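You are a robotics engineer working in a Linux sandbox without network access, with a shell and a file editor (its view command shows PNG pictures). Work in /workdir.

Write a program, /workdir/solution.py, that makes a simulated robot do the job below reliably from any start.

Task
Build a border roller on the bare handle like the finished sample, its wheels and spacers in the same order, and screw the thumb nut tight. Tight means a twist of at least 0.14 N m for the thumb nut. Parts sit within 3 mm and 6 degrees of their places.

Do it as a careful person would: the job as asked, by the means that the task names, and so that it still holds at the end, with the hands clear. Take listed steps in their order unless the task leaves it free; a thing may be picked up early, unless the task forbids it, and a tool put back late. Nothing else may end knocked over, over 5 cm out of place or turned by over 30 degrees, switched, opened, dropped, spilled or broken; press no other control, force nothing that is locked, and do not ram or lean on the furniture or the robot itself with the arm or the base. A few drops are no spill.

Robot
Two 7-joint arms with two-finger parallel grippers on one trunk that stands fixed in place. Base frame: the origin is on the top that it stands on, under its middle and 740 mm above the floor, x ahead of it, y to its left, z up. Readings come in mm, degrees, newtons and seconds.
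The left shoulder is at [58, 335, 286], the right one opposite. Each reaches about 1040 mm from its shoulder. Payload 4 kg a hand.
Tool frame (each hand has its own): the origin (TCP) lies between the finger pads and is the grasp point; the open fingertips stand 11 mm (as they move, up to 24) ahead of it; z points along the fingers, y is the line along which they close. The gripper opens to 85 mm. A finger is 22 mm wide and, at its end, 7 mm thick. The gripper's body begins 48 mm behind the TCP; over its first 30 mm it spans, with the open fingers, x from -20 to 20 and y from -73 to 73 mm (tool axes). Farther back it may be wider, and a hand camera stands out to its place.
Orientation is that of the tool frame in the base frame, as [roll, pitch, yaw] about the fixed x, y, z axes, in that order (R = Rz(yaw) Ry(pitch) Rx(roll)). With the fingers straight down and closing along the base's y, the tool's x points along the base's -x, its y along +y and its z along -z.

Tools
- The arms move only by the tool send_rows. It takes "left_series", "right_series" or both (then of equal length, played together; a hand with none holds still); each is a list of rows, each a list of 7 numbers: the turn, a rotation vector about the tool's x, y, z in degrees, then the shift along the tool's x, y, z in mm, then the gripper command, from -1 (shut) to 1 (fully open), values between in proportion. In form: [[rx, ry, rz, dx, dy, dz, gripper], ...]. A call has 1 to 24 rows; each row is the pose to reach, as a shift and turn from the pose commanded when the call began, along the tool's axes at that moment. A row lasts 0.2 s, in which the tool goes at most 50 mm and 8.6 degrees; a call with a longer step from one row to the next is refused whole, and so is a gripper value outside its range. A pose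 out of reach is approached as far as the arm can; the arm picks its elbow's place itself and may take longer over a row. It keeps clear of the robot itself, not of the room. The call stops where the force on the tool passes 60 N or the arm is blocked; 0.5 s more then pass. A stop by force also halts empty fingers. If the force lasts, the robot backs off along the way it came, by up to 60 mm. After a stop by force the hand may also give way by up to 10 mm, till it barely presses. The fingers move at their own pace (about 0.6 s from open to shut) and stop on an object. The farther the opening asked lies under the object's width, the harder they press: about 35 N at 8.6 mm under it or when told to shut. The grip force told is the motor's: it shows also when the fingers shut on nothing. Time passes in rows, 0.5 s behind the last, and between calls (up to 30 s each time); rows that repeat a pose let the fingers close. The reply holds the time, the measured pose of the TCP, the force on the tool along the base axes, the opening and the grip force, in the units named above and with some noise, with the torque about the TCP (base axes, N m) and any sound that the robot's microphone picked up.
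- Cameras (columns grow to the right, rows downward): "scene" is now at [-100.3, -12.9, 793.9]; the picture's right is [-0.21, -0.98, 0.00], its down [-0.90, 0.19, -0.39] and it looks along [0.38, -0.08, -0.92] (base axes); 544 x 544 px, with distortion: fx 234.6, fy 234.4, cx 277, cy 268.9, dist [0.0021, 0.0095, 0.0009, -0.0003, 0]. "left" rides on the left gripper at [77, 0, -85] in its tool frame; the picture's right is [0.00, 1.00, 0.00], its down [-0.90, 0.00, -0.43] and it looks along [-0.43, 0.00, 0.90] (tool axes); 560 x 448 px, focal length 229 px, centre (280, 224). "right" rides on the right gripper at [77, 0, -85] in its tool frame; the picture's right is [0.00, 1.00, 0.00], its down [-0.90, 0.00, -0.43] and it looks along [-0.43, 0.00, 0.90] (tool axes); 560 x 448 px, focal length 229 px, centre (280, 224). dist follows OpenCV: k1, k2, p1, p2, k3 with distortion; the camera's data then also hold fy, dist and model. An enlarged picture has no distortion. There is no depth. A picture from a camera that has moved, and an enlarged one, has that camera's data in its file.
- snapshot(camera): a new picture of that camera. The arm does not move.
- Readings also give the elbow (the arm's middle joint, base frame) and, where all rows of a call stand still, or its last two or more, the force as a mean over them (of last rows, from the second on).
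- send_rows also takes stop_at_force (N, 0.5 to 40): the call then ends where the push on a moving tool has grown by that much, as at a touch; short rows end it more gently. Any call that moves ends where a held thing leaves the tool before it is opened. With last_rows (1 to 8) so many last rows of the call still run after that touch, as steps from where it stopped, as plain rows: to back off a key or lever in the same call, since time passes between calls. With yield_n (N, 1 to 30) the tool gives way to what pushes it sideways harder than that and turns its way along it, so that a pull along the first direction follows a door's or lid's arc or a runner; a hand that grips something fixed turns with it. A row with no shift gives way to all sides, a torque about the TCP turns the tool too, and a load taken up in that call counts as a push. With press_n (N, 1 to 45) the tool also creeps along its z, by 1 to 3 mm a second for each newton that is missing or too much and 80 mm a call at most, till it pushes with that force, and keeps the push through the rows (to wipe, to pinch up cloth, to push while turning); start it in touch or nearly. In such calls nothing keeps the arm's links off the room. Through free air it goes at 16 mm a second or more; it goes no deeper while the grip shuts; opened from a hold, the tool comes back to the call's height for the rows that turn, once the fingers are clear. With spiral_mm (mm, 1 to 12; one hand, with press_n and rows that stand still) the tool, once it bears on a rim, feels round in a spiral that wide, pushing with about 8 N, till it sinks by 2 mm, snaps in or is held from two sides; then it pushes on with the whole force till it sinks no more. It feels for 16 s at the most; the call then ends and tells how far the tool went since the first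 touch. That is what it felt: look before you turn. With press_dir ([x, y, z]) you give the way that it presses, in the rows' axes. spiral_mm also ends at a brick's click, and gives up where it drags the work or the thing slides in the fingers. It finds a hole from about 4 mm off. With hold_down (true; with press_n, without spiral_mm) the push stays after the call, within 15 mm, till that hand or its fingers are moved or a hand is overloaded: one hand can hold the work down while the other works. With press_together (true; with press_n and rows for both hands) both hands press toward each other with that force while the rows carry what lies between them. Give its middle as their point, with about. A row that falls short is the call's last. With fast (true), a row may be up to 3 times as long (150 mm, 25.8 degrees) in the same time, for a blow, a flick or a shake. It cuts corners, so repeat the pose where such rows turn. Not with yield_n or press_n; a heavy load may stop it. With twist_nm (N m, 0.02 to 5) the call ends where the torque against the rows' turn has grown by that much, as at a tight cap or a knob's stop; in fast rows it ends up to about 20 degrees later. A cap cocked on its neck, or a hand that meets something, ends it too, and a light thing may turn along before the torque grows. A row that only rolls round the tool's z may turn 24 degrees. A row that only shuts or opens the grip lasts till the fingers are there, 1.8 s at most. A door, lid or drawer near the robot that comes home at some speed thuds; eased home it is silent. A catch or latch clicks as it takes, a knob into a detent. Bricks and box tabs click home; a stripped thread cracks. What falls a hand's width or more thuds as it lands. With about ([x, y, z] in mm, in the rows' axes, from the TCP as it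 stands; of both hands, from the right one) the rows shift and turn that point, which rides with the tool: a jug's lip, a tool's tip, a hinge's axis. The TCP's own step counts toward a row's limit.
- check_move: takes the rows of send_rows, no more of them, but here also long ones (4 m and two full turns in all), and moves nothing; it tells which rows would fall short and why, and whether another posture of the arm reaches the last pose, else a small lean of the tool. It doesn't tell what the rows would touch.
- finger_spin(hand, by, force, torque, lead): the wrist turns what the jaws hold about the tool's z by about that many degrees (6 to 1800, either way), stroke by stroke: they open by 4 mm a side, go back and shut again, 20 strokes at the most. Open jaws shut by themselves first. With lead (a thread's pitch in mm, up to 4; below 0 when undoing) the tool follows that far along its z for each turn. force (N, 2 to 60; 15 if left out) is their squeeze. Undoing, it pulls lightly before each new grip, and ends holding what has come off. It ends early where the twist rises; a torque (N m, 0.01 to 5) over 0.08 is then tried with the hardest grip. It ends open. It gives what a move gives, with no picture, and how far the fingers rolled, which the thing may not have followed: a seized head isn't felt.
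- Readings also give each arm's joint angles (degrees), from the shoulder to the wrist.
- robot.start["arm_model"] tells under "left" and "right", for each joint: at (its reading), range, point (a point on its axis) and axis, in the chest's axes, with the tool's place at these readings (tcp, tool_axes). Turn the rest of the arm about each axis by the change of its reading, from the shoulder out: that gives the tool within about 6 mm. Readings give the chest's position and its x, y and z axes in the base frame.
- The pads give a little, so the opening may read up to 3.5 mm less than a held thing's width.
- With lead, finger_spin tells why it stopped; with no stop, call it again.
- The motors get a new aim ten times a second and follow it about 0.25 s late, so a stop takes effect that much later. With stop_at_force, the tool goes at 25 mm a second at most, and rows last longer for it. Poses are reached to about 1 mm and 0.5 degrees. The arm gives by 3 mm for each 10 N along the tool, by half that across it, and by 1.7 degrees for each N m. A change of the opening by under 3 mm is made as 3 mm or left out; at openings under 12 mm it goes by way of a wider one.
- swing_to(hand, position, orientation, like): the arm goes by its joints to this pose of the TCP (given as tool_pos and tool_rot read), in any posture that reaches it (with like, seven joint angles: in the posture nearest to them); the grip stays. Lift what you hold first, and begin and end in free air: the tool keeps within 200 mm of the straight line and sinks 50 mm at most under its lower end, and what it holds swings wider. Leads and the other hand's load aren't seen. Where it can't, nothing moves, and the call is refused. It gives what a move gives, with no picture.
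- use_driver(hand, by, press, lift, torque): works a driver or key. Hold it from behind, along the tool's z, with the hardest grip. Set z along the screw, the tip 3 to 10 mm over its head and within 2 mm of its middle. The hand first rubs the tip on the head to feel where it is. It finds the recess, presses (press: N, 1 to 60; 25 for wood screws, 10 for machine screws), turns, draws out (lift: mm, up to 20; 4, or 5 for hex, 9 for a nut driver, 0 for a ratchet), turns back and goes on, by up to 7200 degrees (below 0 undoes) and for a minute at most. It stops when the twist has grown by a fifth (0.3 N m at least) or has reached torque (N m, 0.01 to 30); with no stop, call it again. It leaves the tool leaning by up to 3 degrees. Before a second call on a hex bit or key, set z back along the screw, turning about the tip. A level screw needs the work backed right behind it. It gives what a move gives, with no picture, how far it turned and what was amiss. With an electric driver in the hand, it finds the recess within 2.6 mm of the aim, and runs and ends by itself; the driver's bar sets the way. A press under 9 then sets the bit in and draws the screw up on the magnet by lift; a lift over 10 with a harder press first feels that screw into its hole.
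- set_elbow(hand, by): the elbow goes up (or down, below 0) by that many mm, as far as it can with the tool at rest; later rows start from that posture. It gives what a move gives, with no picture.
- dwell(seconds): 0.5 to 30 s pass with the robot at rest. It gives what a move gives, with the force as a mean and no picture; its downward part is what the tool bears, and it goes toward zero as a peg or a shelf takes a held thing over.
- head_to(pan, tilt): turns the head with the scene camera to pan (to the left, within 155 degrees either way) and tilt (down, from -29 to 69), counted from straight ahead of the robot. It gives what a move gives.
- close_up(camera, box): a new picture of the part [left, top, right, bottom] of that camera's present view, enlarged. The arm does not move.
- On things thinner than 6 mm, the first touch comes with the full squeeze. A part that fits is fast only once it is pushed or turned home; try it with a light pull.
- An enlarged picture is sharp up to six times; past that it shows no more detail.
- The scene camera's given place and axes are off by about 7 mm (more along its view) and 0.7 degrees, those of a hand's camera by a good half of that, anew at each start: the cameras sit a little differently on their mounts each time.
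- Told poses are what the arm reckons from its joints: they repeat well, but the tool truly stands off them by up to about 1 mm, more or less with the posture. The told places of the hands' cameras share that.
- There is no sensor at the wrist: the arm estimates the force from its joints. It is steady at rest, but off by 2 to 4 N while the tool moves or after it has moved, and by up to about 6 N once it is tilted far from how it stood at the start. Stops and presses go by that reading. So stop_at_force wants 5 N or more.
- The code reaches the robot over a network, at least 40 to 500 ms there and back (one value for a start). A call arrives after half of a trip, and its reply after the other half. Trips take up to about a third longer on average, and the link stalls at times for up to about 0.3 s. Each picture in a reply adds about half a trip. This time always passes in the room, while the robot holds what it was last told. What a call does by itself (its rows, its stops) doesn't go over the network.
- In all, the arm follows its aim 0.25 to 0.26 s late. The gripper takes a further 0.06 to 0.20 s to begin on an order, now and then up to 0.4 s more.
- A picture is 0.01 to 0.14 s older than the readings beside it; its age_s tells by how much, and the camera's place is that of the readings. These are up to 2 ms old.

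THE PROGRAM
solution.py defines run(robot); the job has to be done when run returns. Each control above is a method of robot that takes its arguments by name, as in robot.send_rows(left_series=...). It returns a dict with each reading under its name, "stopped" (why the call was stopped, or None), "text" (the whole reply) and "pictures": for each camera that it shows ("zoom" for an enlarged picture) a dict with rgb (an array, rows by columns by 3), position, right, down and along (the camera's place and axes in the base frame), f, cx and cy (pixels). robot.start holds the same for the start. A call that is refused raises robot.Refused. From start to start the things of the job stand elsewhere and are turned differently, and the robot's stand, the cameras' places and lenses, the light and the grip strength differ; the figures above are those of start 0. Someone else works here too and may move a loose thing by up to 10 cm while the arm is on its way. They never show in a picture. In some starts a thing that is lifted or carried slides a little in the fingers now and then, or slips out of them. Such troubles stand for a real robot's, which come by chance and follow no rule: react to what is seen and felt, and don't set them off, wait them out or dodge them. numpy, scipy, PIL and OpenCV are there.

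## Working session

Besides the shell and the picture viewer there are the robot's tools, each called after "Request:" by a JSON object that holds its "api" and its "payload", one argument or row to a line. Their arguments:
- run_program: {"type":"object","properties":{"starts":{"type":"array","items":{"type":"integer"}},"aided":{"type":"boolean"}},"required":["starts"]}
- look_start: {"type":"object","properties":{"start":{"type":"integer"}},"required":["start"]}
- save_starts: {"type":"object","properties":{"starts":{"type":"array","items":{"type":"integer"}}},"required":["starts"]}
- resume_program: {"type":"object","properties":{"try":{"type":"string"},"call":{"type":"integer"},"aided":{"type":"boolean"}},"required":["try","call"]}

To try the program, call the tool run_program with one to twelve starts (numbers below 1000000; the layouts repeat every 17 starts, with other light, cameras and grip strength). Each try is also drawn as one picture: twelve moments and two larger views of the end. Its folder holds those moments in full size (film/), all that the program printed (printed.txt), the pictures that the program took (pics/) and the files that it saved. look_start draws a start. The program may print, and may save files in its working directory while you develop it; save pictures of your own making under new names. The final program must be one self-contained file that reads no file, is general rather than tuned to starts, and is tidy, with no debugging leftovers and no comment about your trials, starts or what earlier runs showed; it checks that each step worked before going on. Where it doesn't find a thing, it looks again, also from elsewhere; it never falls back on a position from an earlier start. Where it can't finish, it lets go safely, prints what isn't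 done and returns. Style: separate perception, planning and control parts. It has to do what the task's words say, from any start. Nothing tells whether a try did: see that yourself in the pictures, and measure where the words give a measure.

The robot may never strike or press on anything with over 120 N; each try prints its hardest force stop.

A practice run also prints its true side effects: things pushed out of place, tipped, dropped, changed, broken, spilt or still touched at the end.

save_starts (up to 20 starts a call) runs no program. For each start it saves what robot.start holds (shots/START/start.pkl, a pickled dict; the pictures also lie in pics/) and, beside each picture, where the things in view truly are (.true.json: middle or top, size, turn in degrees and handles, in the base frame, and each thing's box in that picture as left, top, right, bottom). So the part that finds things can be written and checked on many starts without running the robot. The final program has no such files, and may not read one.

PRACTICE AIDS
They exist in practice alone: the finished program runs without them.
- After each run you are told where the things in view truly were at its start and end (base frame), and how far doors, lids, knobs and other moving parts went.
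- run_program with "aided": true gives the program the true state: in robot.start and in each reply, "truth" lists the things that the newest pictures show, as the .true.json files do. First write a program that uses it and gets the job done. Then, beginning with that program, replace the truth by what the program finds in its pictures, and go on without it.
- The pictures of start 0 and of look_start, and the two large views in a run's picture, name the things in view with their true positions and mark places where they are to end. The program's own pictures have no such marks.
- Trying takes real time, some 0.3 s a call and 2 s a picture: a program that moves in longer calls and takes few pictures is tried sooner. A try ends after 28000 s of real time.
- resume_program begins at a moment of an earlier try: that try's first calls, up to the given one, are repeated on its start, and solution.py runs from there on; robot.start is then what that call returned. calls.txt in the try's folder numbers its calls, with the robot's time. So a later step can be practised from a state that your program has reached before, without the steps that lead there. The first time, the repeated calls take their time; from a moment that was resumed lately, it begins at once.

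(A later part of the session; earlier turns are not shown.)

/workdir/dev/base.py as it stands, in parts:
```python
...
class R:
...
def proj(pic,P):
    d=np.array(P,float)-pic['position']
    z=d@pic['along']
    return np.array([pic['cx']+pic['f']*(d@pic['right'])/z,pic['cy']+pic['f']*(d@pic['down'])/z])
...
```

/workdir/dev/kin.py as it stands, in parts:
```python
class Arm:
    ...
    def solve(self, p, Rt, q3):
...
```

View /workdir/dev/m.png

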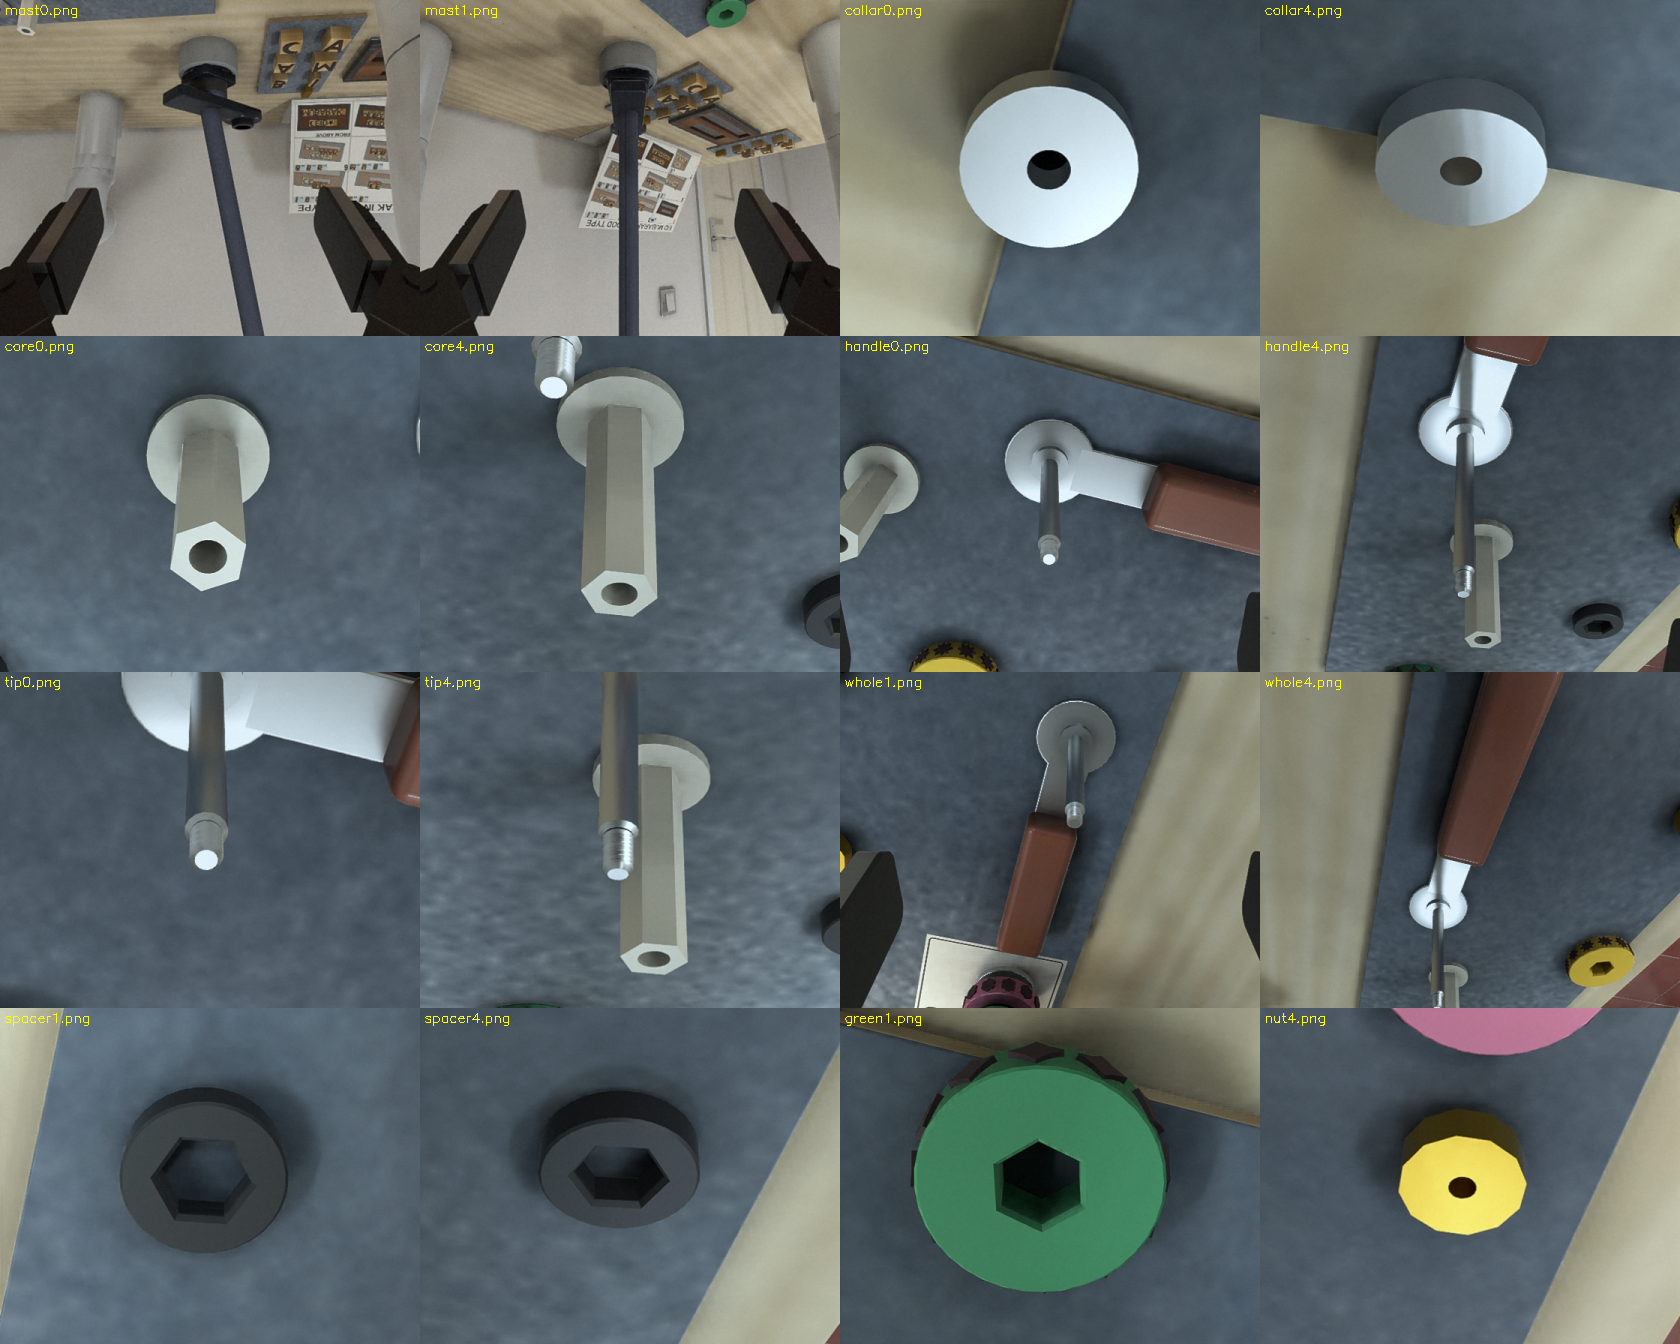

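```bash
cd /workdir; mkdir -p src; cat > src/10_geometry.py <<'E'
# ----------------------------------------------------------------------------
# Geometry
# ----------------------------------------------------------------------------

UP = np.array([0.0, 0.0, 1.0])


def unit(v):
    v = np.asarray(v, float)
    return v / np.linalg.norm(v, axis=-1, keepdims=True)


def turn(axis, degrees):
    return Rotation.from_rotvec(unit(axis) * degrees, degrees=True).as_matrix()


def heading(degrees):
    a = np.radians(degrees)
    return np.array([np.cos(a), np.sin(a), 0.0])


def bearing(v):
    return float(np.degrees(np.arctan2(v[1], v[0])))


def wrap(degrees, period=360.0):
    return (degrees + period / 2) % period - period / 2


def angle_between(a, b):
    return float(np.degrees(np.arctan2(np.linalg.norm(np.cross(a, b)), np.dot(a, b))))


def shortest_turn(a, b):
    """The least rotation that takes direction a to direction b."""
    axis = np.cross(a, b)
    if np.linalg.norm(axis) < 1e-9:
        return np.eye(3) if np.dot(a, b) > 0 else turn(np.cross(a, [0.6, 0.8, 0.0]), 180)
    return turn(axis, angle_between(a, b))


class Pose:
    """A rigid placement: position p and rotation matrix R."""

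    def __init__(self, p=(0, 0, 0), R=None):
        self.p = np.array(p, float)
        self.R = np.eye(3) if R is None else np.array(R, float)

    def __matmul__(self, other):
        return Pose(self.p + self.R @ other.p, self.R @ other.R)

    def inverse(self):
        return Pose(-self.R.T @ self.p, self.R.T)

    def to_world(self, points):
        return np.asarray(points, float) @ self.R.T + self.p

    def to_local(self, points):
        return (np.asarray(points, float) - self.p) @ self.R

    def shifted(self, by):
        return Pose(self.p + by, self.R)

    def along(self, distance):
        return self.shifted(self.axis * distance)

    def spun(self, degrees):
        return Pose(self.p, self.R @ turn(UP, degrees))

    def turned(self, R, about):
        return Pose(about + R @ (self.p - about), R @ self.R)

    @property
    def axis(self):
        return self.R[:, 2]

    @property
    def tilt(self):
        return angle_between(self.axis, UP)

    @property
    def yaw(self):
        return bearing(self.R[:, 0])


E
cat > src/00_head.py <<'E'
import itertools

import cv2
import numpy as np
from scipy.optimize import least_squares
from scipy.spatial.transform import Rotation

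E
cat > src/20_shapes.py <<'E'
# ----------------------------------------------------------------------------
# The parts
# ----------------------------------------------------------------------------

def polygon_norm(xy, sides):
    """Distance from the axis, measured so that a regular polygon is a circle."""
    r = np.hypot(xy[..., 0], xy[..., 1])
    if not sides:
        return r
    step = 2 * np.pi / sides
    off = np.arctan2(xy[..., 1], xy[..., 0]) % step - step / 2
    return r * np.cos(off) / np.cos(step / 2)


class Shape:
    """The edges of a part in its own frame: z along the axis from the underside.

    rims:   (z, radius, sides, weight), a circle where sides is 0
    walls:  (z0, z1, radius, sides, weight), seen by their outline or corners
    lines:  (start, end, weight)
    solids: (z0, z1, radius, sides, bore, bore sides), which hide edges
    boxes:  (low corner, high corner), which hide edges too
    """

    def __init__(self, rims=(), walls=(), lines=(), solids=(), boxes=(), spacing=1.2):
        self.solids, self.boxes, self.spacing = list(solids), list(boxes), spacing
        self.round_walls = [w for w in walls if not w[3]]
        parts = [self._line(*line) for line in lines]
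        for z, radius, sides, weight in rims:
            if sides:
                ring = self._corners(radius, sides)
                parts += [self._line(a + z * UP, b + z * UP, weight)
                          for a, b in zip(ring, np.roll(ring, -1, 0))]
            else:
                ring = self._corners(radius, max(12, int(2 * np.pi * radius / spacing)))
                parts.append((ring + z * UP, np.cross(UP, ring) / radius, np.full(len(ring), weight)))
        for z0, z1, radius, sides, weight in walls:
            parts += [self._line(c + z0 * UP, c + z1 * UP, weight) for c in self._corners(radius, sides)]
        self.fixed = parts

    @staticmethod
    def _corners(radius, count):
        a = np.arange(count) * 2 * np.pi / max(count, 1)
        return radius * np.stack([np.cos(a), np.sin(a), 0 * a], 1)

    def _line(self, a, b, weight):
        a, b = np.array(a, float), np.array(b, float)
        count = max(2, int(np.linalg.norm(b - a) / self.spacing))
        t = (np.arange(count)[:, None] + 1.0) / (count + 1)
        return a + t * (b - a), np.tile(unit(b - a), (count, 1)), np.full(count, weight)

    def edges(self, eye):
        """Points, tangents and weights of the edges that an eye at this place sees."""
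        parts = list(self.fixed)
        reach = np.hypot(eye[0], eye[1])
        for z0, z1, radius, _, weight in self.round_walls:
            if reach > 1.3 * radius:
                for side in (-1, 1):
                    c = radius * heading(bearing(eye) + side * np.degrees(np.arccos(radius / reach)))
                    parts.append(self._line(c + z0 * UP, c + z1 * UP, weight))
        points, tangents, weights = (np.concatenate(x) for x in zip(*parts))
        seen = ~self.hides(points, eye)
        return points[seen], tangents[seen], weights[seen]

    def hides(self, points, eye, skin=0.12):
        """Which points lie behind this shape."""
        rays = unit(eye - points)
        rays[np.abs(rays) < 1e-6] = 1e-6
        hidden = np.zeros(len(points), bool)
        for z0, z1, radius, sides, bore, bore_sides in self.solids:
            t = np.sort((np.array([z0 + skin, z1 - skin]) - points[:, 2:]) / rays[:, 2:], 1)
            nearest = -(points[:, :2] * rays[:, :2]).sum(1) / (rays[:, :2] ** 2).sum(1)
            low, high = np.maximum(t[:, :1], 0), t[:, 1:]
            steps = np.hstack([low, high, nearest[:, None], low + [0.5, 1.5, 4, 8, 14, 22]])
            xy = points[:, None, :2] + np.clip(steps, low, high)[..., None] * rays[:, None, :2]
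            inside = (polygon_norm(xy, sides) < radius - skin) & (polygon_norm(xy, bore_sides) > bore + skin)
            hidden |= inside.any(1) & (high > low)[:, 0]
        for low, high in self.boxes:
            t = np.sort(np.stack([(np.add(low, skin) - points) / rays, (np.subtract(high, skin) - points) / rays]), 0)
            hidden |= np.maximum(t[0].max(1), 0) < t[1].min(1)
        return hidden


E
cat > src/30_view.py <<'E'
# ----------------------------------------------------------------------------
# Perception: pictures and edge fitting
# ----------------------------------------------------------------------------

class View:
    """A picture with its camera; mount is the correction to the camera's told pose."""

    def __init__(self, picture, mount=Pose()):
        axes = np.stack([picture['right'], picture['down'], picture['along']], 1)
        self.told = Pose(picture['position'], Rotation.from_matrix(axes).as_matrix())
        self.camera = self.told @ mount
        self.f = float(picture['f'])
        self.centre = np.array([picture['cx'], picture['cy']], float) - 0.5
        self.image = np.asarray(picture['rgb'], np.float32)
        self.size = np.array(self.image.shape[1::-1])
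        self.blockers = []
        self._cache = {}

    def project(self, points):
        c = self.camera.to_local(points)
        return self.centre + self.f * c[..., :2] / np.maximum(c[..., 2:], 1.0)

    def scale(self, point):
        """Pixels for a millimetre at this point."""
        return self.f / max(self.camera.to_local(point)[2], 1.0)

    def contains(self, pixels, margin=2):
        return ((pixels > margin) & (pixels < self.size - 1 - margin)).all(-1)

    def smooth(self, sigma):
        sigma = round(max(sigma, 0.6), 1)
        if sigma not in self._cache:
            self._cache[sigma] = cv2.GaussianBlur(np.sqrt(self.image + 12), (0, 0), sigma)
        return self._cache[sigma]

    def colours(self, points):
        """The picture's colours at these points, as far as it shows them."""
        u = self.project(points)
        u = np.round(u[self.contains(u) & ~self.blocked(points)]).astype(int)
        return self.image[u[:, 1], u[:, 0]]

    def blocked(self, points):
        hidden = np.zeros(len(points), bool)
        for shape, pose in self.blockers:
            hidden |= shape.hides(pose.to_local(points), pose.to_local(self.camera.p))
        return hidden

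    def outline(self, shape, pose):
        """A shape's visible edge points (its frame), with their tangents and weights."""
        points, tangents, weights = shape.edges(pose.to_local(self.camera.p))
        seen = ~self.blocked(pose.to_world(points))
        return points[seen], tangents[seen], weights[seen]

    def normals(self, world, tangents):
        u = self.project(world)
        t = unit(self.project(world + 0.05 * tangents) - u + 1e-9)
        return u, np.stack([-t[:, 1], t[:, 0]], 1)


def edge_map(image, bins=8):
    """For each edge direction, how clearly such an edge lies at each pixel (0 to 1)."""
    gx, gy = cv2.Scharr(image, -1, 1, 0) / 32, cv2.Scharr(image, -1, 0, 1) / 32
    xx, yy, xy = (gx * gx).sum(2), (gy * gy).sum(2), (gx * gy).sum(2)
    power = np.hypot(xx - yy, 2 * xy)
    direction = 0.5 * np.arctan2(2 * xy, xx - yy)
    size = np.sqrt(power)
    ridge = np.clip(size / (cv2.dilate(size, np.ones((3, 3))) + 1e-6), 0, 1) ** 4
    floor = max(6 * float(np.median(power)), 0.004)
    strength = ridge * power / (power + floor)
    return np.stack([strength * np.cos(direction - k * np.pi / bins) ** 8 for k in range(bins)]).astype(np.float32)


def match(view, shape, guesses, reach, cell=0.5, keep=4):
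    """Slides each guessed pose up to reach (mm) across the picture; the best (score, pose)."""
    middle = guesses[0].p
    zoom = min(1.0, 1 / (cell * view.scale(middle)))
    key = ('edges', round(zoom, 2))
    zoom = key[1]
    if key not in view._cache:
        small = cv2.resize(view.smooth(0.6), None, fx=zoom, fy=zoom, interpolation=cv2.INTER_AREA)
        maps = edge_map(cv2.GaussianBlur(small, (0, 0), 0.7))
        view._cache[key] = np.stack([cv2.GaussianBlur(cv2.dilate(m, np.ones((2, 2))), (0, 0), 0.8) for m in maps])
    maps = view._cache[key]
    n = int(np.ceil(reach * view.scale(middle) * zoom))
    maps = np.pad(maps, ((0, 0), (2 * n + 1, 2 * n + 1), (2 * n + 1, 2 * n + 1)), constant_values=0.15)
    found = []
    for pose in guesses:
        points, tangents, weights = view.outline(shape, pose)
        if len(points) < 10:
            continue
        u, normals = view.normals(pose.to_world(points), tangents @ pose.R.T)
        u = np.round((u + 0.5) * zoom).astype(int) + n + 1
        u = np.clip(u, 0, np.array(maps.shape[:0:-1]) - 2 * n - 1)
        bins = np.round(np.arctan2(normals[:, 1], normals[:, 0]) * len(maps) / np.pi).astype(int) % len(maps)
        total = np.zeros((2 * n + 1, 2 * n + 1), np.float32)
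        for (x, y), k, w in zip(u, bins, weights):
            total += np.float32(w) * maps[k, y:y + 2 * n + 1, x:x + 2 * n + 1]
        y, x = np.unravel_index(np.argmax(total), total.shape)
        pixel = view.project(pose.p) + (np.array([x, y]) - n) / zoom
        ray = view.camera.R @ np.append((pixel - view.centre) / view.f, 1)
        place = view.camera.p + ray * (pose.p[2] - view.camera.p[2]) / ray[2]
        found.append((float(total[y, x] / weights.sum()), Pose(place, pose.R)))
    return sorted(found, key=lambda item: -item[0])[:keep]


def nearest_edges(view, pixels, normals, window, scale):
    """For each point, the offset (mm) along its normal to the best edge, and that edge's clearness."""
    blur = max(0.6, 0.2 * window * scale)
    step = max(0.5, blur / 2)
    count = int(np.ceil((2.5 * window * scale + 1) / step)) + 2
    offsets = np.arange(-count, count + 1) * step
    along = np.stack([normals[:, 1], -normals[:, 0]], 1) * max(1.0, 0.25 * scale)
    grid = pixels[:, None] + offsets[None, :, None] * normals[:, None]
    image = view.smooth(blur)
    strips = [cv2.remap(image, (grid + k * along[:, None]).astype(np.float32), None, cv2.INTER_LINEAR,
                        borderMode=cv2.BORDER_REPLICATE) for k in (-1.5, -0.5, 0.5, 1.5)]
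    profile = sum(strips) / 4
    slope = np.linalg.norm(profile[:, 2:] - profile[:, :-2], axis=2) / (2 * step)
    before, here, after = slope[:, :-2], slope[:, 1:-1], slope[:, 2:]
    peak = (here >= before) & (here > after)
    place = offsets[2:-2] + step * 0.5 * (before - after) / np.minimum(before - 2 * here + after, -1e-6)
    place = np.where(peak, place, 0) / scale
    clear = peak * here ** 2 / (here ** 2 + (0.12 / blur) ** 2)
    pick = np.argmax(clear * here ** 0.25 * np.exp(-0.5 * (place / window) ** 2), 1)
    rows = np.arange(len(pick))
    return place[rows, pick], clear[rows, pick]


def refine(view, shape, pose, windows=(0.8, 0.4, 0.2), slack=(5.0, 5.0, 10.0), prior=None):
    """Fits a pose to the picture's edges. Returns the share of edges that agree, and the pose.

    slack tells how far the prior pose may be off: sideways, in height (mm) and in tilt (degrees).
    """
    prior = prior or pose
    stiffness = 1 / np.array([slack[0], slack[0], slack[1], *np.radians([slack[2], slack[2], 20])]) ** 2
    scale = view.scale(pose.p)
    score = 0.0
    for window in windows:
        window = max(window, 0.7 / scale)
        points, tangents, weights = view.outline(shape, pose)
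        for _ in range(4):
            world = pose.to_world(points)
            pixels, normals = view.normals(world, tangents @ pose.R.T)
            inside = view.contains(pixels)
            if inside.sum() < 12:
                return 0.0, pose
            offset, clear = nearest_edges(view, pixels, normals, window, scale)
            agree = inside * clear * np.exp(-0.5 * (offset / (0.7 * window)) ** 2)
            score = float(agree @ weights / max(inside @ weights, 0.6 * weights.sum()))
            c = view.camera.to_local(world)
            pull = np.column_stack([normals, -(normals * c[:, :2]).sum(1) / c[:, 2]]) @ view.camera.R.T
            J = np.hstack([pull, np.cross(world - pose.p, pull)])
            w = agree * weights * 0.15 / window ** 2
            away = np.append(prior.p - pose.p, np.cross(pose.axis, prior.axis))
            step = np.linalg.solve((J.T * w) @ J + np.diag(stiffness), J.T @ (w * offset) + stiffness * away)
            pose = Pose(pose.p + step[:3], Rotation.from_rotvec(step[3:]).as_matrix() @ pose.R)
    return score, pose


E
cat > dev/lib.py <<'E'
import glob,pickle,sys,json,time,os
for _f in sorted(glob.glob('/workdir/src/*.py')): exec(compile(open(_f).read(),_f,'exec'))
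np.set_printoptions(precision=2,suppress=True,linewidth=200)
def load(f): return pickle.load(open(f,'rb'))
def draw(view,items,up=1):
    im=np.clip(view.image,0,255).astype(np.uint8)[:,:,::-1].copy()
    if up>1: im=cv2.resize(im,None,fx=up,fy=up,interpolation=cv2.INTER_CUBIC)
    for k,(shape,pose) in enumerate(items):
        pts,_,w=view.outline(shape,pose)
        for u in view.project(pose.to_world(pts)):
            if np.abs(u).max()<5000: cv2.circle(im,tuple(np.round(((u+.5)*up-.5)*16).astype(int)),12,[(0,0,255),(255,255,0),(0,255,0)][k%3],-1,cv2.LINE_AA,4)
    return im
def sheet(ims,cols,f='/workdir/dev/m.png',W=None,H=None,labels=None):
    W=W or max(i.shape[1] for i in ims); H=H or max(i.shape[0] for i in ims); out=[]
    for k,im in enumerate(ims):
        s=min(W/im.shape[1],H/im.shape[0],1); im=cv2.resize(im,None,fx=s,fy=s,interpolation=cv2.INTER_AREA)
        c=np.zeros((H,W,3),np.uint8); c[:im.shape[0],:im.shape[1]]=im[:H,:W]
        if labels: cv2.putText(c,str(labels[k]),(3,13),0,0.45,(0,255,255),1)
        out.append(c)
    while len(out)%cols: out.append(np.zeros((H,W,3),np.uint8))
    cv2.imwrite(f,np.vstack([np.hstack(out[i:i+cols]) for i in range(0,len(out),cols)]))
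E
cat > dev/t2.py <<'E'
exec(open('/workdir/dev/lib.py').read())
S={'green':(Shape(rims=[(14,24.4,0,1),(14,10.5,6,1),(13,9.5,6,1)],solids=[(0,13,24.4,0,9.5,6)]),[130,-131,8],60),
'spacer':(Shape(rims=[(9,16.5,0,1),(9,10.5,6,1),(0,17,0,.5)],solids=[(0,9,17,0,10.5,6)]),[292,-111,8],60),
'collar':(Shape(rims=[(9,18,0,1),(9,4.5,0,1),(0,18,0,.5)],solids=[(0,9,18,0,4.5,0)]),[176,-199,8],5),
'nut':(Shape(rims=[(14,15,12,1),(14,3.2,0,1),(0,15,12,.5)],solids=[(0,14,15,12,3.2,0)]),[465,64,8],30),
'core':(Shape(rims=[(65,9.1,6,1),(65,4.5,0,1),(3,18,0,1)],walls=[(3,65,9.1,6,.3)],solids=[(0,3,18,0,4.5,0),(3,65,9.1,6,4.5,0)]),[264,2,8],60)}
ims=[]
for nm,(sh,P,per) in S.items():
    for i in range(5):
        v=View(load(f'runs/004_start2/{nm}{i}.pkl')[0])
        t=time.time()
        c=match(v,sh,[Pose(P).spun(a) for a in range(0,per,5)],10)
        t1=time.time()
        s,p=refine(v,sh,c[0][1],windows=(1.2,.8,.4,.2))
        print(nm,i,round(c[0][0],2),round(s,2),p.p,p.axis*57.3,round(p.yaw%per,1),round(t1-t,2),round(time.time()-t1,2))
        if i in(1,4): ims.append(draw(v,[(sh,p)]))
sheet(ims[:9],3)
E
python3 dev/t2.py
```

```text
green 0 0.33 0.65 [ 124.09 -130.38   15.8 ] [-0.87  0.46 57.29] 1.3 0.04 0.03
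green 1 0.31 0.65 [ 128.79 -137.85   15.97] [-1.06 -0.22 57.29] 1.3 0.03 0.02
green 2 0.28 0.57 [ 136.76 -133.44   16.83] [ 2.09  0.45 57.26] 1.4 0.03 0.02
green 3 0.31 0.61 [ 131.95 -124.52   18.09] [ 1.58 -0.2  57.28] 1.7 0.03 0.02
green 4 0.37 0.57 [ 133.38 -121.08   14.36] [ 1.12 -0.29 57.29] 55.3 0.03 0.02
spacer 0 0.62 0.7 [ 288.6  -111.4     8.81] [-0.46  0.45 57.3 ] 26.1 0.03 0.02
spacer 1 0.56 0.54 [ 291.97 -114.16    9.7 ] [ 0.68 -3.75 57.17] 26.7 0.03 0.02
spacer 2 0.52 0.55 [ 295.18 -110.21    9.34] [ 4.7  -1.29 57.09] 26.7 0.03 0.02
spacer 3 0.57 0.57 [ 291.18 -107.1     9.74] [ 3.53  0.67 57.19] 23.8 0.03 0.02
spacer 4 0.59 0.62 [ 290.27 -108.09    6.61] [-0.04  0.23 57.3 ] 27.7 0.03 0.02
collar 0 0.67 0.9 [ 172.71 -198.99    8.96] [-0.24  0.15 57.3 ] 5.0 0.02 0.02
collar 1 0.71 0.92 [ 176.37 -202.18    8.82] [-0.11 -0.03 57.3 ] 5.0 0.02 0.02
collar 2 0.7 0.92 [ 179.36 -198.37    8.91] [-0.01 -0.11 57.3 ] 0.0 0.02 0.02
collar 3 0.64 0.89 [ 175.65 -195.51    9.13] [ 0.06  0.11 57.3 ] 5.0 0.02 0.02
collar 4 0.63 0.88 [ 175.26 -194.69    7.58] [ 0.12 -0.03 57.3 ] 0.0 0.02 0.02
nut 0 0.63 0.84 [460.71  63.34  10.11] [-0.5   0.42 57.3 ] 4.8 0.03 0.02
nut 1 0.65 0.82 [464.9   60.02   9.76] [-0.47 -0.26 57.3 ] 4.7 0.02 0.02
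nut 2 0.65 0.83 [467.88  64.     9.82] [ 0.49 -0.48 57.3 ] 4.8 0.02 0.01
nut 3 0.65 0.84 [463.94  67.46  10.09] [ 0.86  0.47 57.29] 4.6 0.02 0.01
nut 4 0.66 0.88 [464.11  68.57   8.82] [ 0.29  0.07 57.3 ] 4.6 0.02 0.02
core 0 0.56 0.67 [259.78   1.84  10.81] [-0.66  0.35 57.3 ] 19.9 0.05 0.03
core 1 0.56 0.69 [263.49  -1.3   10.6 ] [-0.45 -0.72 57.29] 20.6 0.05 0.03
core 2 0.53 0.58 [268.4    1.74  12.32] [ 0.01 -0.13 57.3 ] 20.2 0.05 0.03
core 3 0.55 0.68 [262.79   5.98  10.8 ] [ 0.52  0.6  57.29] 20.4 0.05 0.03
core 4 0.58 0.66 [261.62   5.47   8.53] [ 0.8   1.02 57.29] 20.3 0.05 0.03
```

View /workdir/dev/m.png

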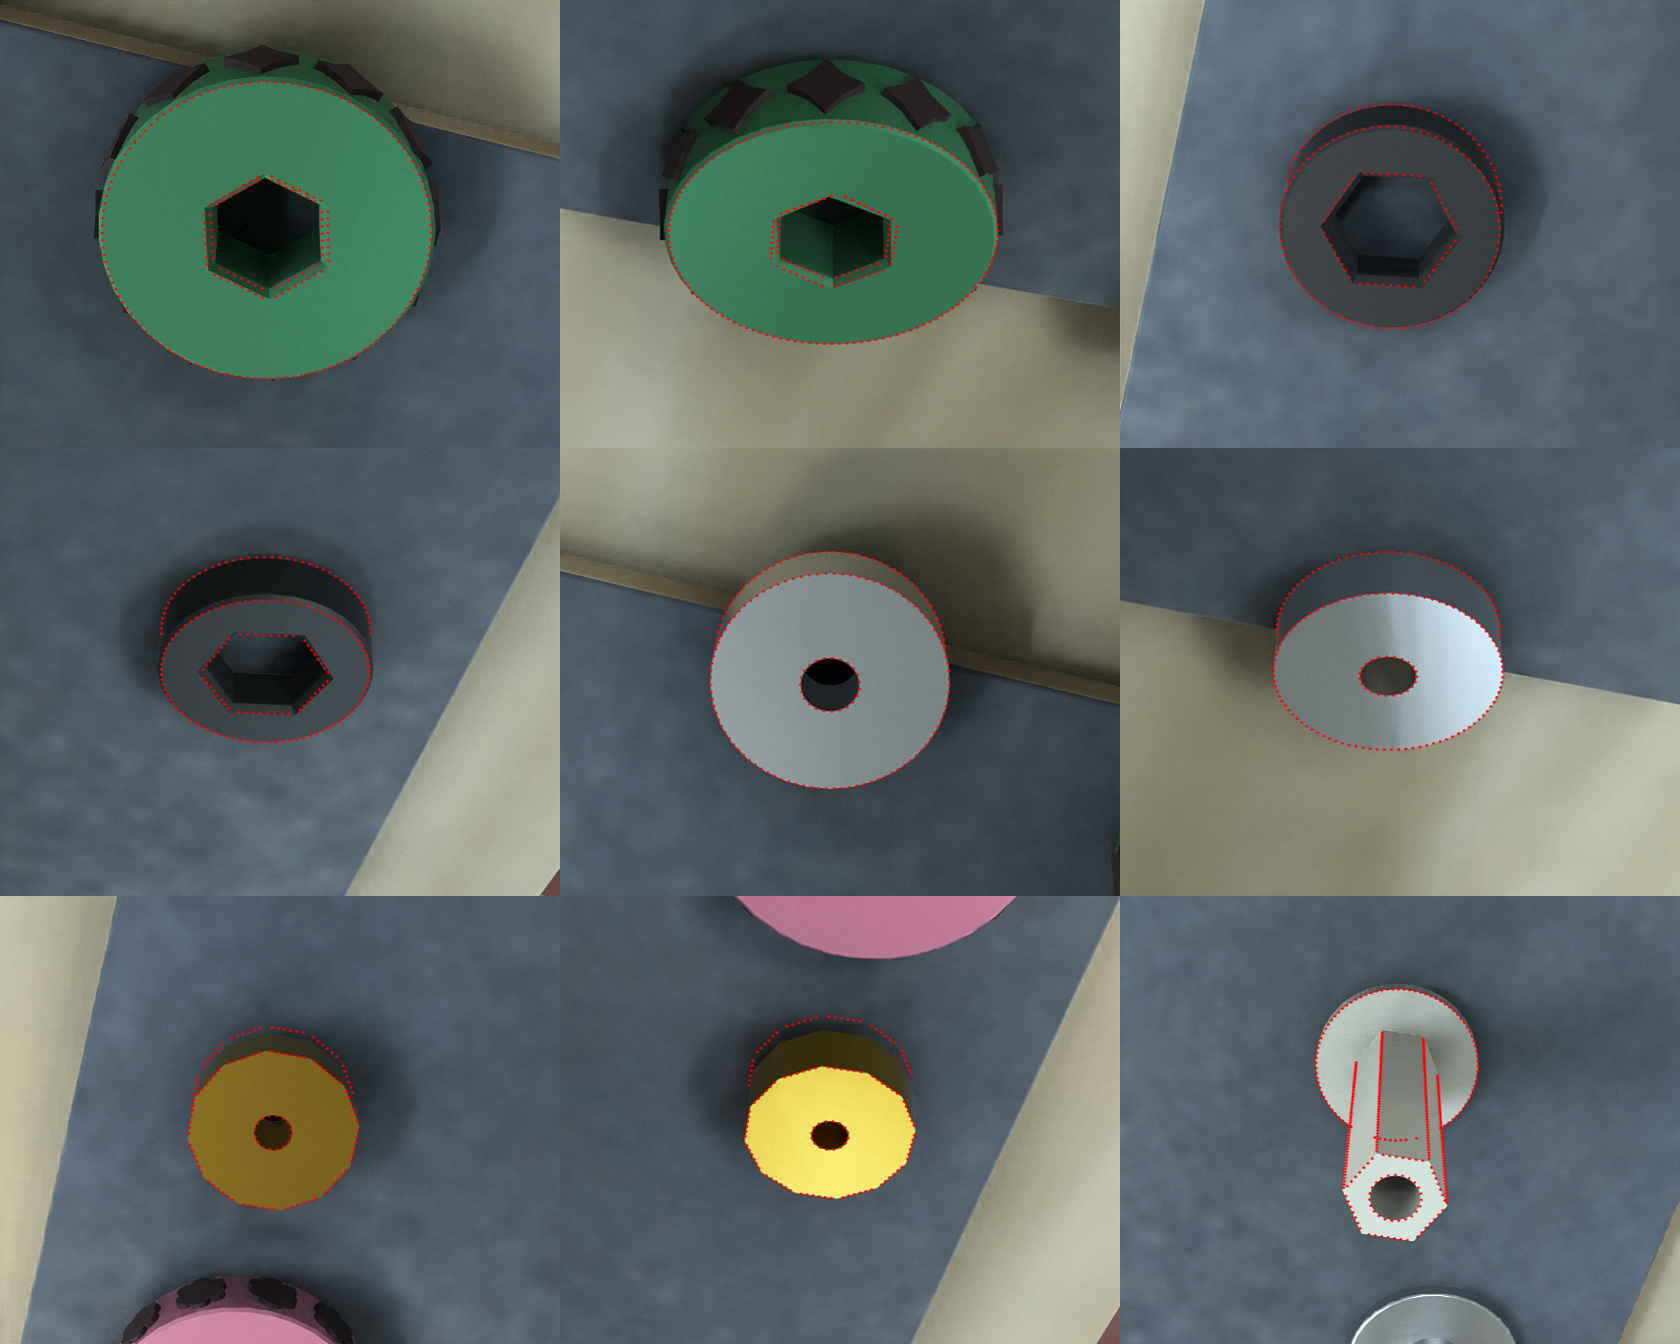

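```bash
cd /workdir; python3 - <<'E'
s=open('src/20_shapes.py').read()
s=s.replace("steps = np.hstack([low, high, nearest[:, None], low + [0.5, 1.5, 4, 8, 14, 22]])",
"""across = (radius + bore) / 2 / np.hypot(rays[:, :1], rays[:, 1:2])
            steps = np.hstack([low, high, nearest[:, None] + across * [-1, 0, 1], low + [0.5, 1.5, 4, 8, 14]])""")
open('src/20_shapes.py','w').write(s)
E
cat > src/35_calib.py <<'E'
def solve_mount(sightings):
    """The camera's offset from its told pose, from sightings of one resting part.

    A sighting is (told camera pose, the part's pose in the camera's frame, its face's height).
    Returns the offset and the largest disagreement left, in mm.
    """
    def unpack(x):
        return Pose(x[:3], Rotation.from_rotvec(x[3:6], degrees=True).as_matrix())

    def misses(x):
        for told, seen, height in sightings:
            camera = told @ unpack(x)
            face = seen.along(height).p
            miss = camera.to_local(x[6:9]) - face
            depth = miss @ unit(face)
            yield miss - depth * unit(face), depth, np.degrees(camera.R @ seen.axis - unit([x[9], x[10], 1]))

    def residuals(x):
        rows = [np.hstack([side / 0.15, depth / 0.6, lean / 0.4]) for side, depth, lean in misses(x)]
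        return np.hstack(rows + [x[:3] / 4.0, x[3:6] / 0.5])

    first = np.mean([(told @ seen).along(height).p for told, seen, height in sightings], 0)
    x = least_squares(residuals, np.hstack([np.zeros(6), first, 0, 0]), loss='soft_l1', f_scale=2).x
    return unpack(x), max(np.linalg.norm(side) for side, _, _ in misses(x))


E
cat > dev/t3.py <<'E'
exec(open('/workdir/dev/lib.py').read())
D='runs/004_start2/'
def cal(nm,sh,P,h,per):
    ss=[]
    for i in range(5):
        v=View(load(D+f'{nm}{i}.pkl')[0])
        c=match(v,sh,[Pose(P).spun(a) for a in range(0,per,5)],10)
        s,p=refine(v,sh,c[0][1],windows=(1.2,.8,.4,.2))
        ss.append((v.told,v.told.inverse()@p,h))
    m,e=solve_mount(ss); print(nm,m.p,Rotation.from_matrix(m.R).as_rotvec(degrees=True),e)
    for t,s,h in ss: print('   ',(t@m@s).p)
    return m
M=cal('collar',Shape(rims=[(9,18,0,1),(9,4.5,0,1),(0,18,0,.5)],solids=[(0,9,18,0,4.5,0)]),[176,-199,8],9,5)
cal('nut',Shape(rims=[(14,15,12,1),(14,3.2,0,1),(4,15,12,.5)],solids=[(4,14,15,12,3.2,0)]),[465,64,8],14,30)
pickle.dump((M.p,M.R),open('dev/mount2.pkl','wb'))
def geom(nm,rims,solids,P,per,walls=(),files=None):
    rims=[list(r) for r in rims]
    vs=[View(load(D+f'{f}.pkl')[0],M) for f in (files or [nm+str(i) for i in range(5)])]
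    sh=Shape(rims=rims,solids=solids,walls=walls)
    ps=[match(v,sh,[Pose(P).spun(a) for a in range(0,per,3)],3)[0][1] for v in vs]
    for it,win in enumerate([.5,.4,.3,.3,.2,.2,.15,.15]):
        sh=Shape(rims=rims,solids=solids,walls=walls)
        out=[refine(v,sh,p,windows=(win,),slack=(2,.01,.05),prior=Pose([p.p[0],p.p[1],P[2]])) for v,p in zip(vs,ps)]
        ps=[o[1] for o in out]
        for r in rims:
            one=Shape(rims=[r],solids=solids,spacing=.5); A=[];b=[];W=[]
            for v,p in zip(vs,ps):
                pts,tg,w=v.outline(one,p)
                if len(pts)<3: continue
                world=p.to_world(pts); px,n=v.normals(world,tg@p.R.T)
                off,cl=nearest_edges(v,px,n,win,v.scale(p.p))
                c=v.camera.to_local(world); pull=np.column_stack([n,-(n*c[:,:2]).sum(1)/c[:,2]])@v.camera.R.T
                rad=pts*[1,1,0]/r[1]@p.R.T
                A.append(np.stack([pull@p.axis,(pull*rad).sum(1)],1)); b.append(off); W.append(cl*np.exp(-.5*(off/win/.7)**2)*v.contains(px))
            A=np.vstack(A);b=np.hstack(b);W=np.hstack(W)
            d=np.linalg.solve((A.T*W)@A+np.eye(2)*.5,A.T@(W*b)); r[0]+=d[0]; r[1]+=d[1]
            if it==7: print('  ',nm,np.array(r[:3]),'agree',W.mean().round(2))
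    print([round(o[0],2) for o in out],np.array([p.p for p in ps]).std(0))
    return [draw(v,[(sh,p)],2) for v,p in zip(vs,ps)]
a=geom('green',[(14,24.4,0,1),(13.4,25,0,1),(14,11,6,1),(12.5,9.6,6,1)],[(0,13,24.9,0,9.6,6),(13,13.8,24.3,0,11,6)],[130,-131,8],60)
b=geom('spacer',[(9,16.4,0,1),(8.4,17,0,1),(9,11,6,1),(7.5,9.6,6,1),(0.6,17,0,.5),(1.5,9.6,6,1)],[(0.8,7.4,16.9,0,9.7,6),(7.4,8.8,16.3,0,11,6)],[292,-111,8],60)
c=geom('nut',[(14,15,12,1),(14,3.2,0,1),(4,15,12,.5)],[(4.3,13.7,14.8,12,3.3,0)],[465,64,8],30)
d=geom('core',[(65,9.2,6,1),(65,4.5,0,1),(3,18,0,1),(0,18,0,1),(3,9.2,6,1)],[(0.3,2.7,17.8,0,4.5,0),(3,64.6,9,6,4.6,0)],[264,2,8],60)
e=geom('collar',[(9,18,0,1),(9,4.5,0,1),(0,18,0,.5)],[(0.3,8.7,17.8,0,4.6,0)],[176,-199,8],3)
sheet([x[130:770,200:900] for x in [a[1],a[4],b[1],b[4]]],2)
E
python3 dev/t3.py
```

```text
collar [1.83 1.93 2.94] [0.09 0.05 0.22] 0.5149978487517108
    [ 176.08 -198.59    7.01]
    [ 175.96 -198.81    6.87]
    [ 175.99 -198.81    6.96]
    [ 176.06 -198.89    7.2 ]
    [ 175.48 -198.55    6.91]
nut [2.68 2.84 3.87] [ 0.25 -0.17  0.57] 0.21017758397963524
    [464.41  63.8    7.79]
    [464.47  63.74   7.33]
    [464.15  63.62   7.38]
    [464.47  63.86   7.9 ]
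    [464.19  63.78   7.57]
   green [13.25 25.36  0.  ] agree 0.74
   green [13.25 25.36  0.  ] agree 0.74
   green [13.23 10.82  6.  ] agree 0.76
   green [12.07  9.53  6.  ] agree 0.85
[0.73, 0.74, 0.82, 0.7, 0.77] [0.2  0.16 0.  ]
   spacer [ 9.1  16.37  0.  ] agree 0.64
   spacer [ 8.28 16.91  0.  ] agree 0.86
   spacer [ 8.91 10.76  6.  ] agree 0.89
   spacer [7.68 9.54 6.  ] agree 0.76
   spacer [ 0.53 16.91  0.  ] agree 0.78
   spacer [1.17 9.53 6.  ] agree 0.81
[0.81, 0.76, 0.78, 0.81, 0.75] [0.4  0.46 0.  ]
   nut [13.99 15.03 12.  ] agree 0.97
   nut [14.02  3.25  0.  ] agree 0.96
   nut [ 4.07 15.01 12.  ] agree 0.73
[0.92, 0.92, 0.92, 0.93, 0.95] [0.24 0.5  0.  ]
   core [64.33  9.3   6.  ] agree 0.82
   core [64.34  4.37  0.  ] agree 0.85
   core [ 3.62 18.01  0.  ] agree 0.88
   core [-0.31 18.01  0.  ] agree 0.76
   core [3.6  9.28 6.  ] agree 0.63
[0.78, 0.79, 0.79, 0.86, 0.87] [0.39 0.2  0.  ]
   collar [ 8.92 17.92  0.  ] agree 0.93
   collar [8.95 4.35 0.  ] agree 0.97
   collar [ 0.04 17.92  0.  ] agree 0.86
[0.94, 0.95, 0.95, 0.9, 0.87] [0.28 0.57 0.  ]
```

View /workdir/dev/m.png

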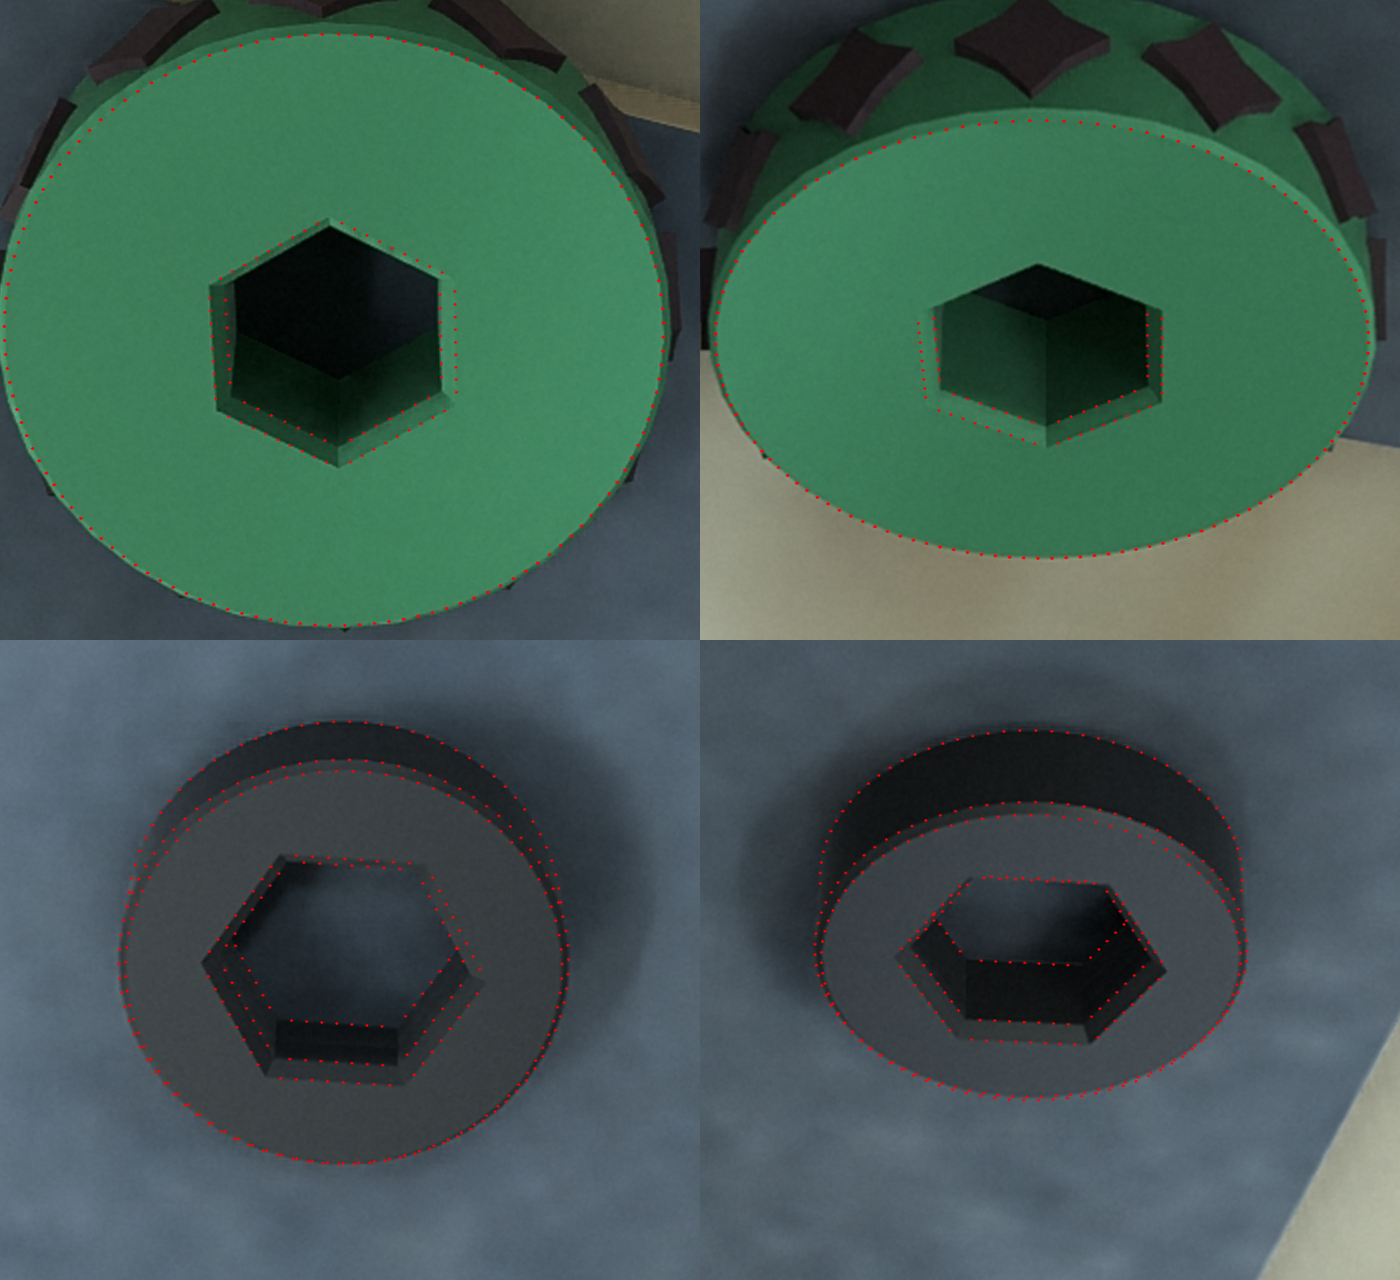

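```bash
cd /workdir; cat > src/22_parts.py <<'E'
def keyed_ring(radius, height, underside):
    """A chamfered ring with a chamfered six-sided bore."""
    return Shape(
        rims=[(height, radius - 0.6, 0, 0.5), (height - 0.6, radius, 0, 1.0), (0.6, radius, 0, underside),
              (height, 10.8, 6, 1.5), (height - 1.2, 9.55, 6, 1.5), (1.2, 9.55, 6, 0.7)],
        solids=[(0.6, height - 0.6, radius, 0, 10.6, 6), (1.2, height - 1.2, 12, 0, 9.55, 6),
                (0, height, radius - 0.6, 0, 10.8, 6)])


WHEEL = keyed_ring(26.0, 14.0, 0.15)
SPACER = keyed_ring(16.95, 9.0, 0.6)
COLLAR = Shape(rims=[(9, 17.95, 0, 1.0), (9, 4.35, 0, 2.0), (0, 17.95, 0, 0.6)],
               solids=[(0, 9, 17.95, 0, 4.35, 0)])
NUT = Shape(rims=[(14, 15, 12, 1.0), (14, 3.25, 0, 2.0), (4, 15, 12, 0.6)],
            solids=[(4, 14, 15, 12, 3.25, 0)])
CORE = Shape(rims=[(64.6, 9.25, 6, 1.5), (64.6, 4.35, 0, 1.5), (4, 18, 0, 1.0), (0, 18, 0, 0.6),
                   (0, 4.35, 0, 1.0), (4, 9.25, 6, 0.3)],
             walls=[(4, 64.6, 9.25, 6, 0.3)],
             solids=[(0, 4, 18, 0, 4.35, 0), (3, 64.6, 9.25, 6, 4.35, 0)])
E
cat > dev/t4.py <<'E'
exec(open('/workdir/dev/lib.py').read())
D='runs/004_start2/'
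M=Pose(*load('dev/mount2.pkl'))
def box(x0,x1,y,z0,z1,w): 
    return [((x0,s*y,z),(x1,s*y,z),w) for s in(-1,1) for z in (z0,z1)]+[((x,-y,z),(x,y,z),w) for x in(x0,x1) for z in(z0,z1)]
H=Shape(rims=[(5,22,0,1),(0,22,0,.5),(9,8,0,1),(5,8,0,.5),(92,2,0,2),(81,4,0,1)],walls=[(9,81,4,0,1),(82,91,3,0,1)],lines=box(50,150,13,0,18,.3)+box(12,50,11,0,6,.3),
 solids=[(0,5,22,0,0,0),(0,9,8,0,0,0),(0,81,4,0,0,0),(0,91,3,0,0,0)],boxes=[((50,-13,0),(150,13,18)),((12,-11,0),(50,11,6))])
P=Pose([296.7,77.7,7.5]).spun(45)
ims=[]
for f in ['handle1','handle4','tip4','whole0','whole2','tip2']:
    v=View(load(D+f+'.pkl')[0],M)
    ims.append(draw(v,[(H,P)],2)[:,220:900])
sheet(ims,3,W=600,H=790)
E
python3 dev/t4.py
```

```text
(no output)
```

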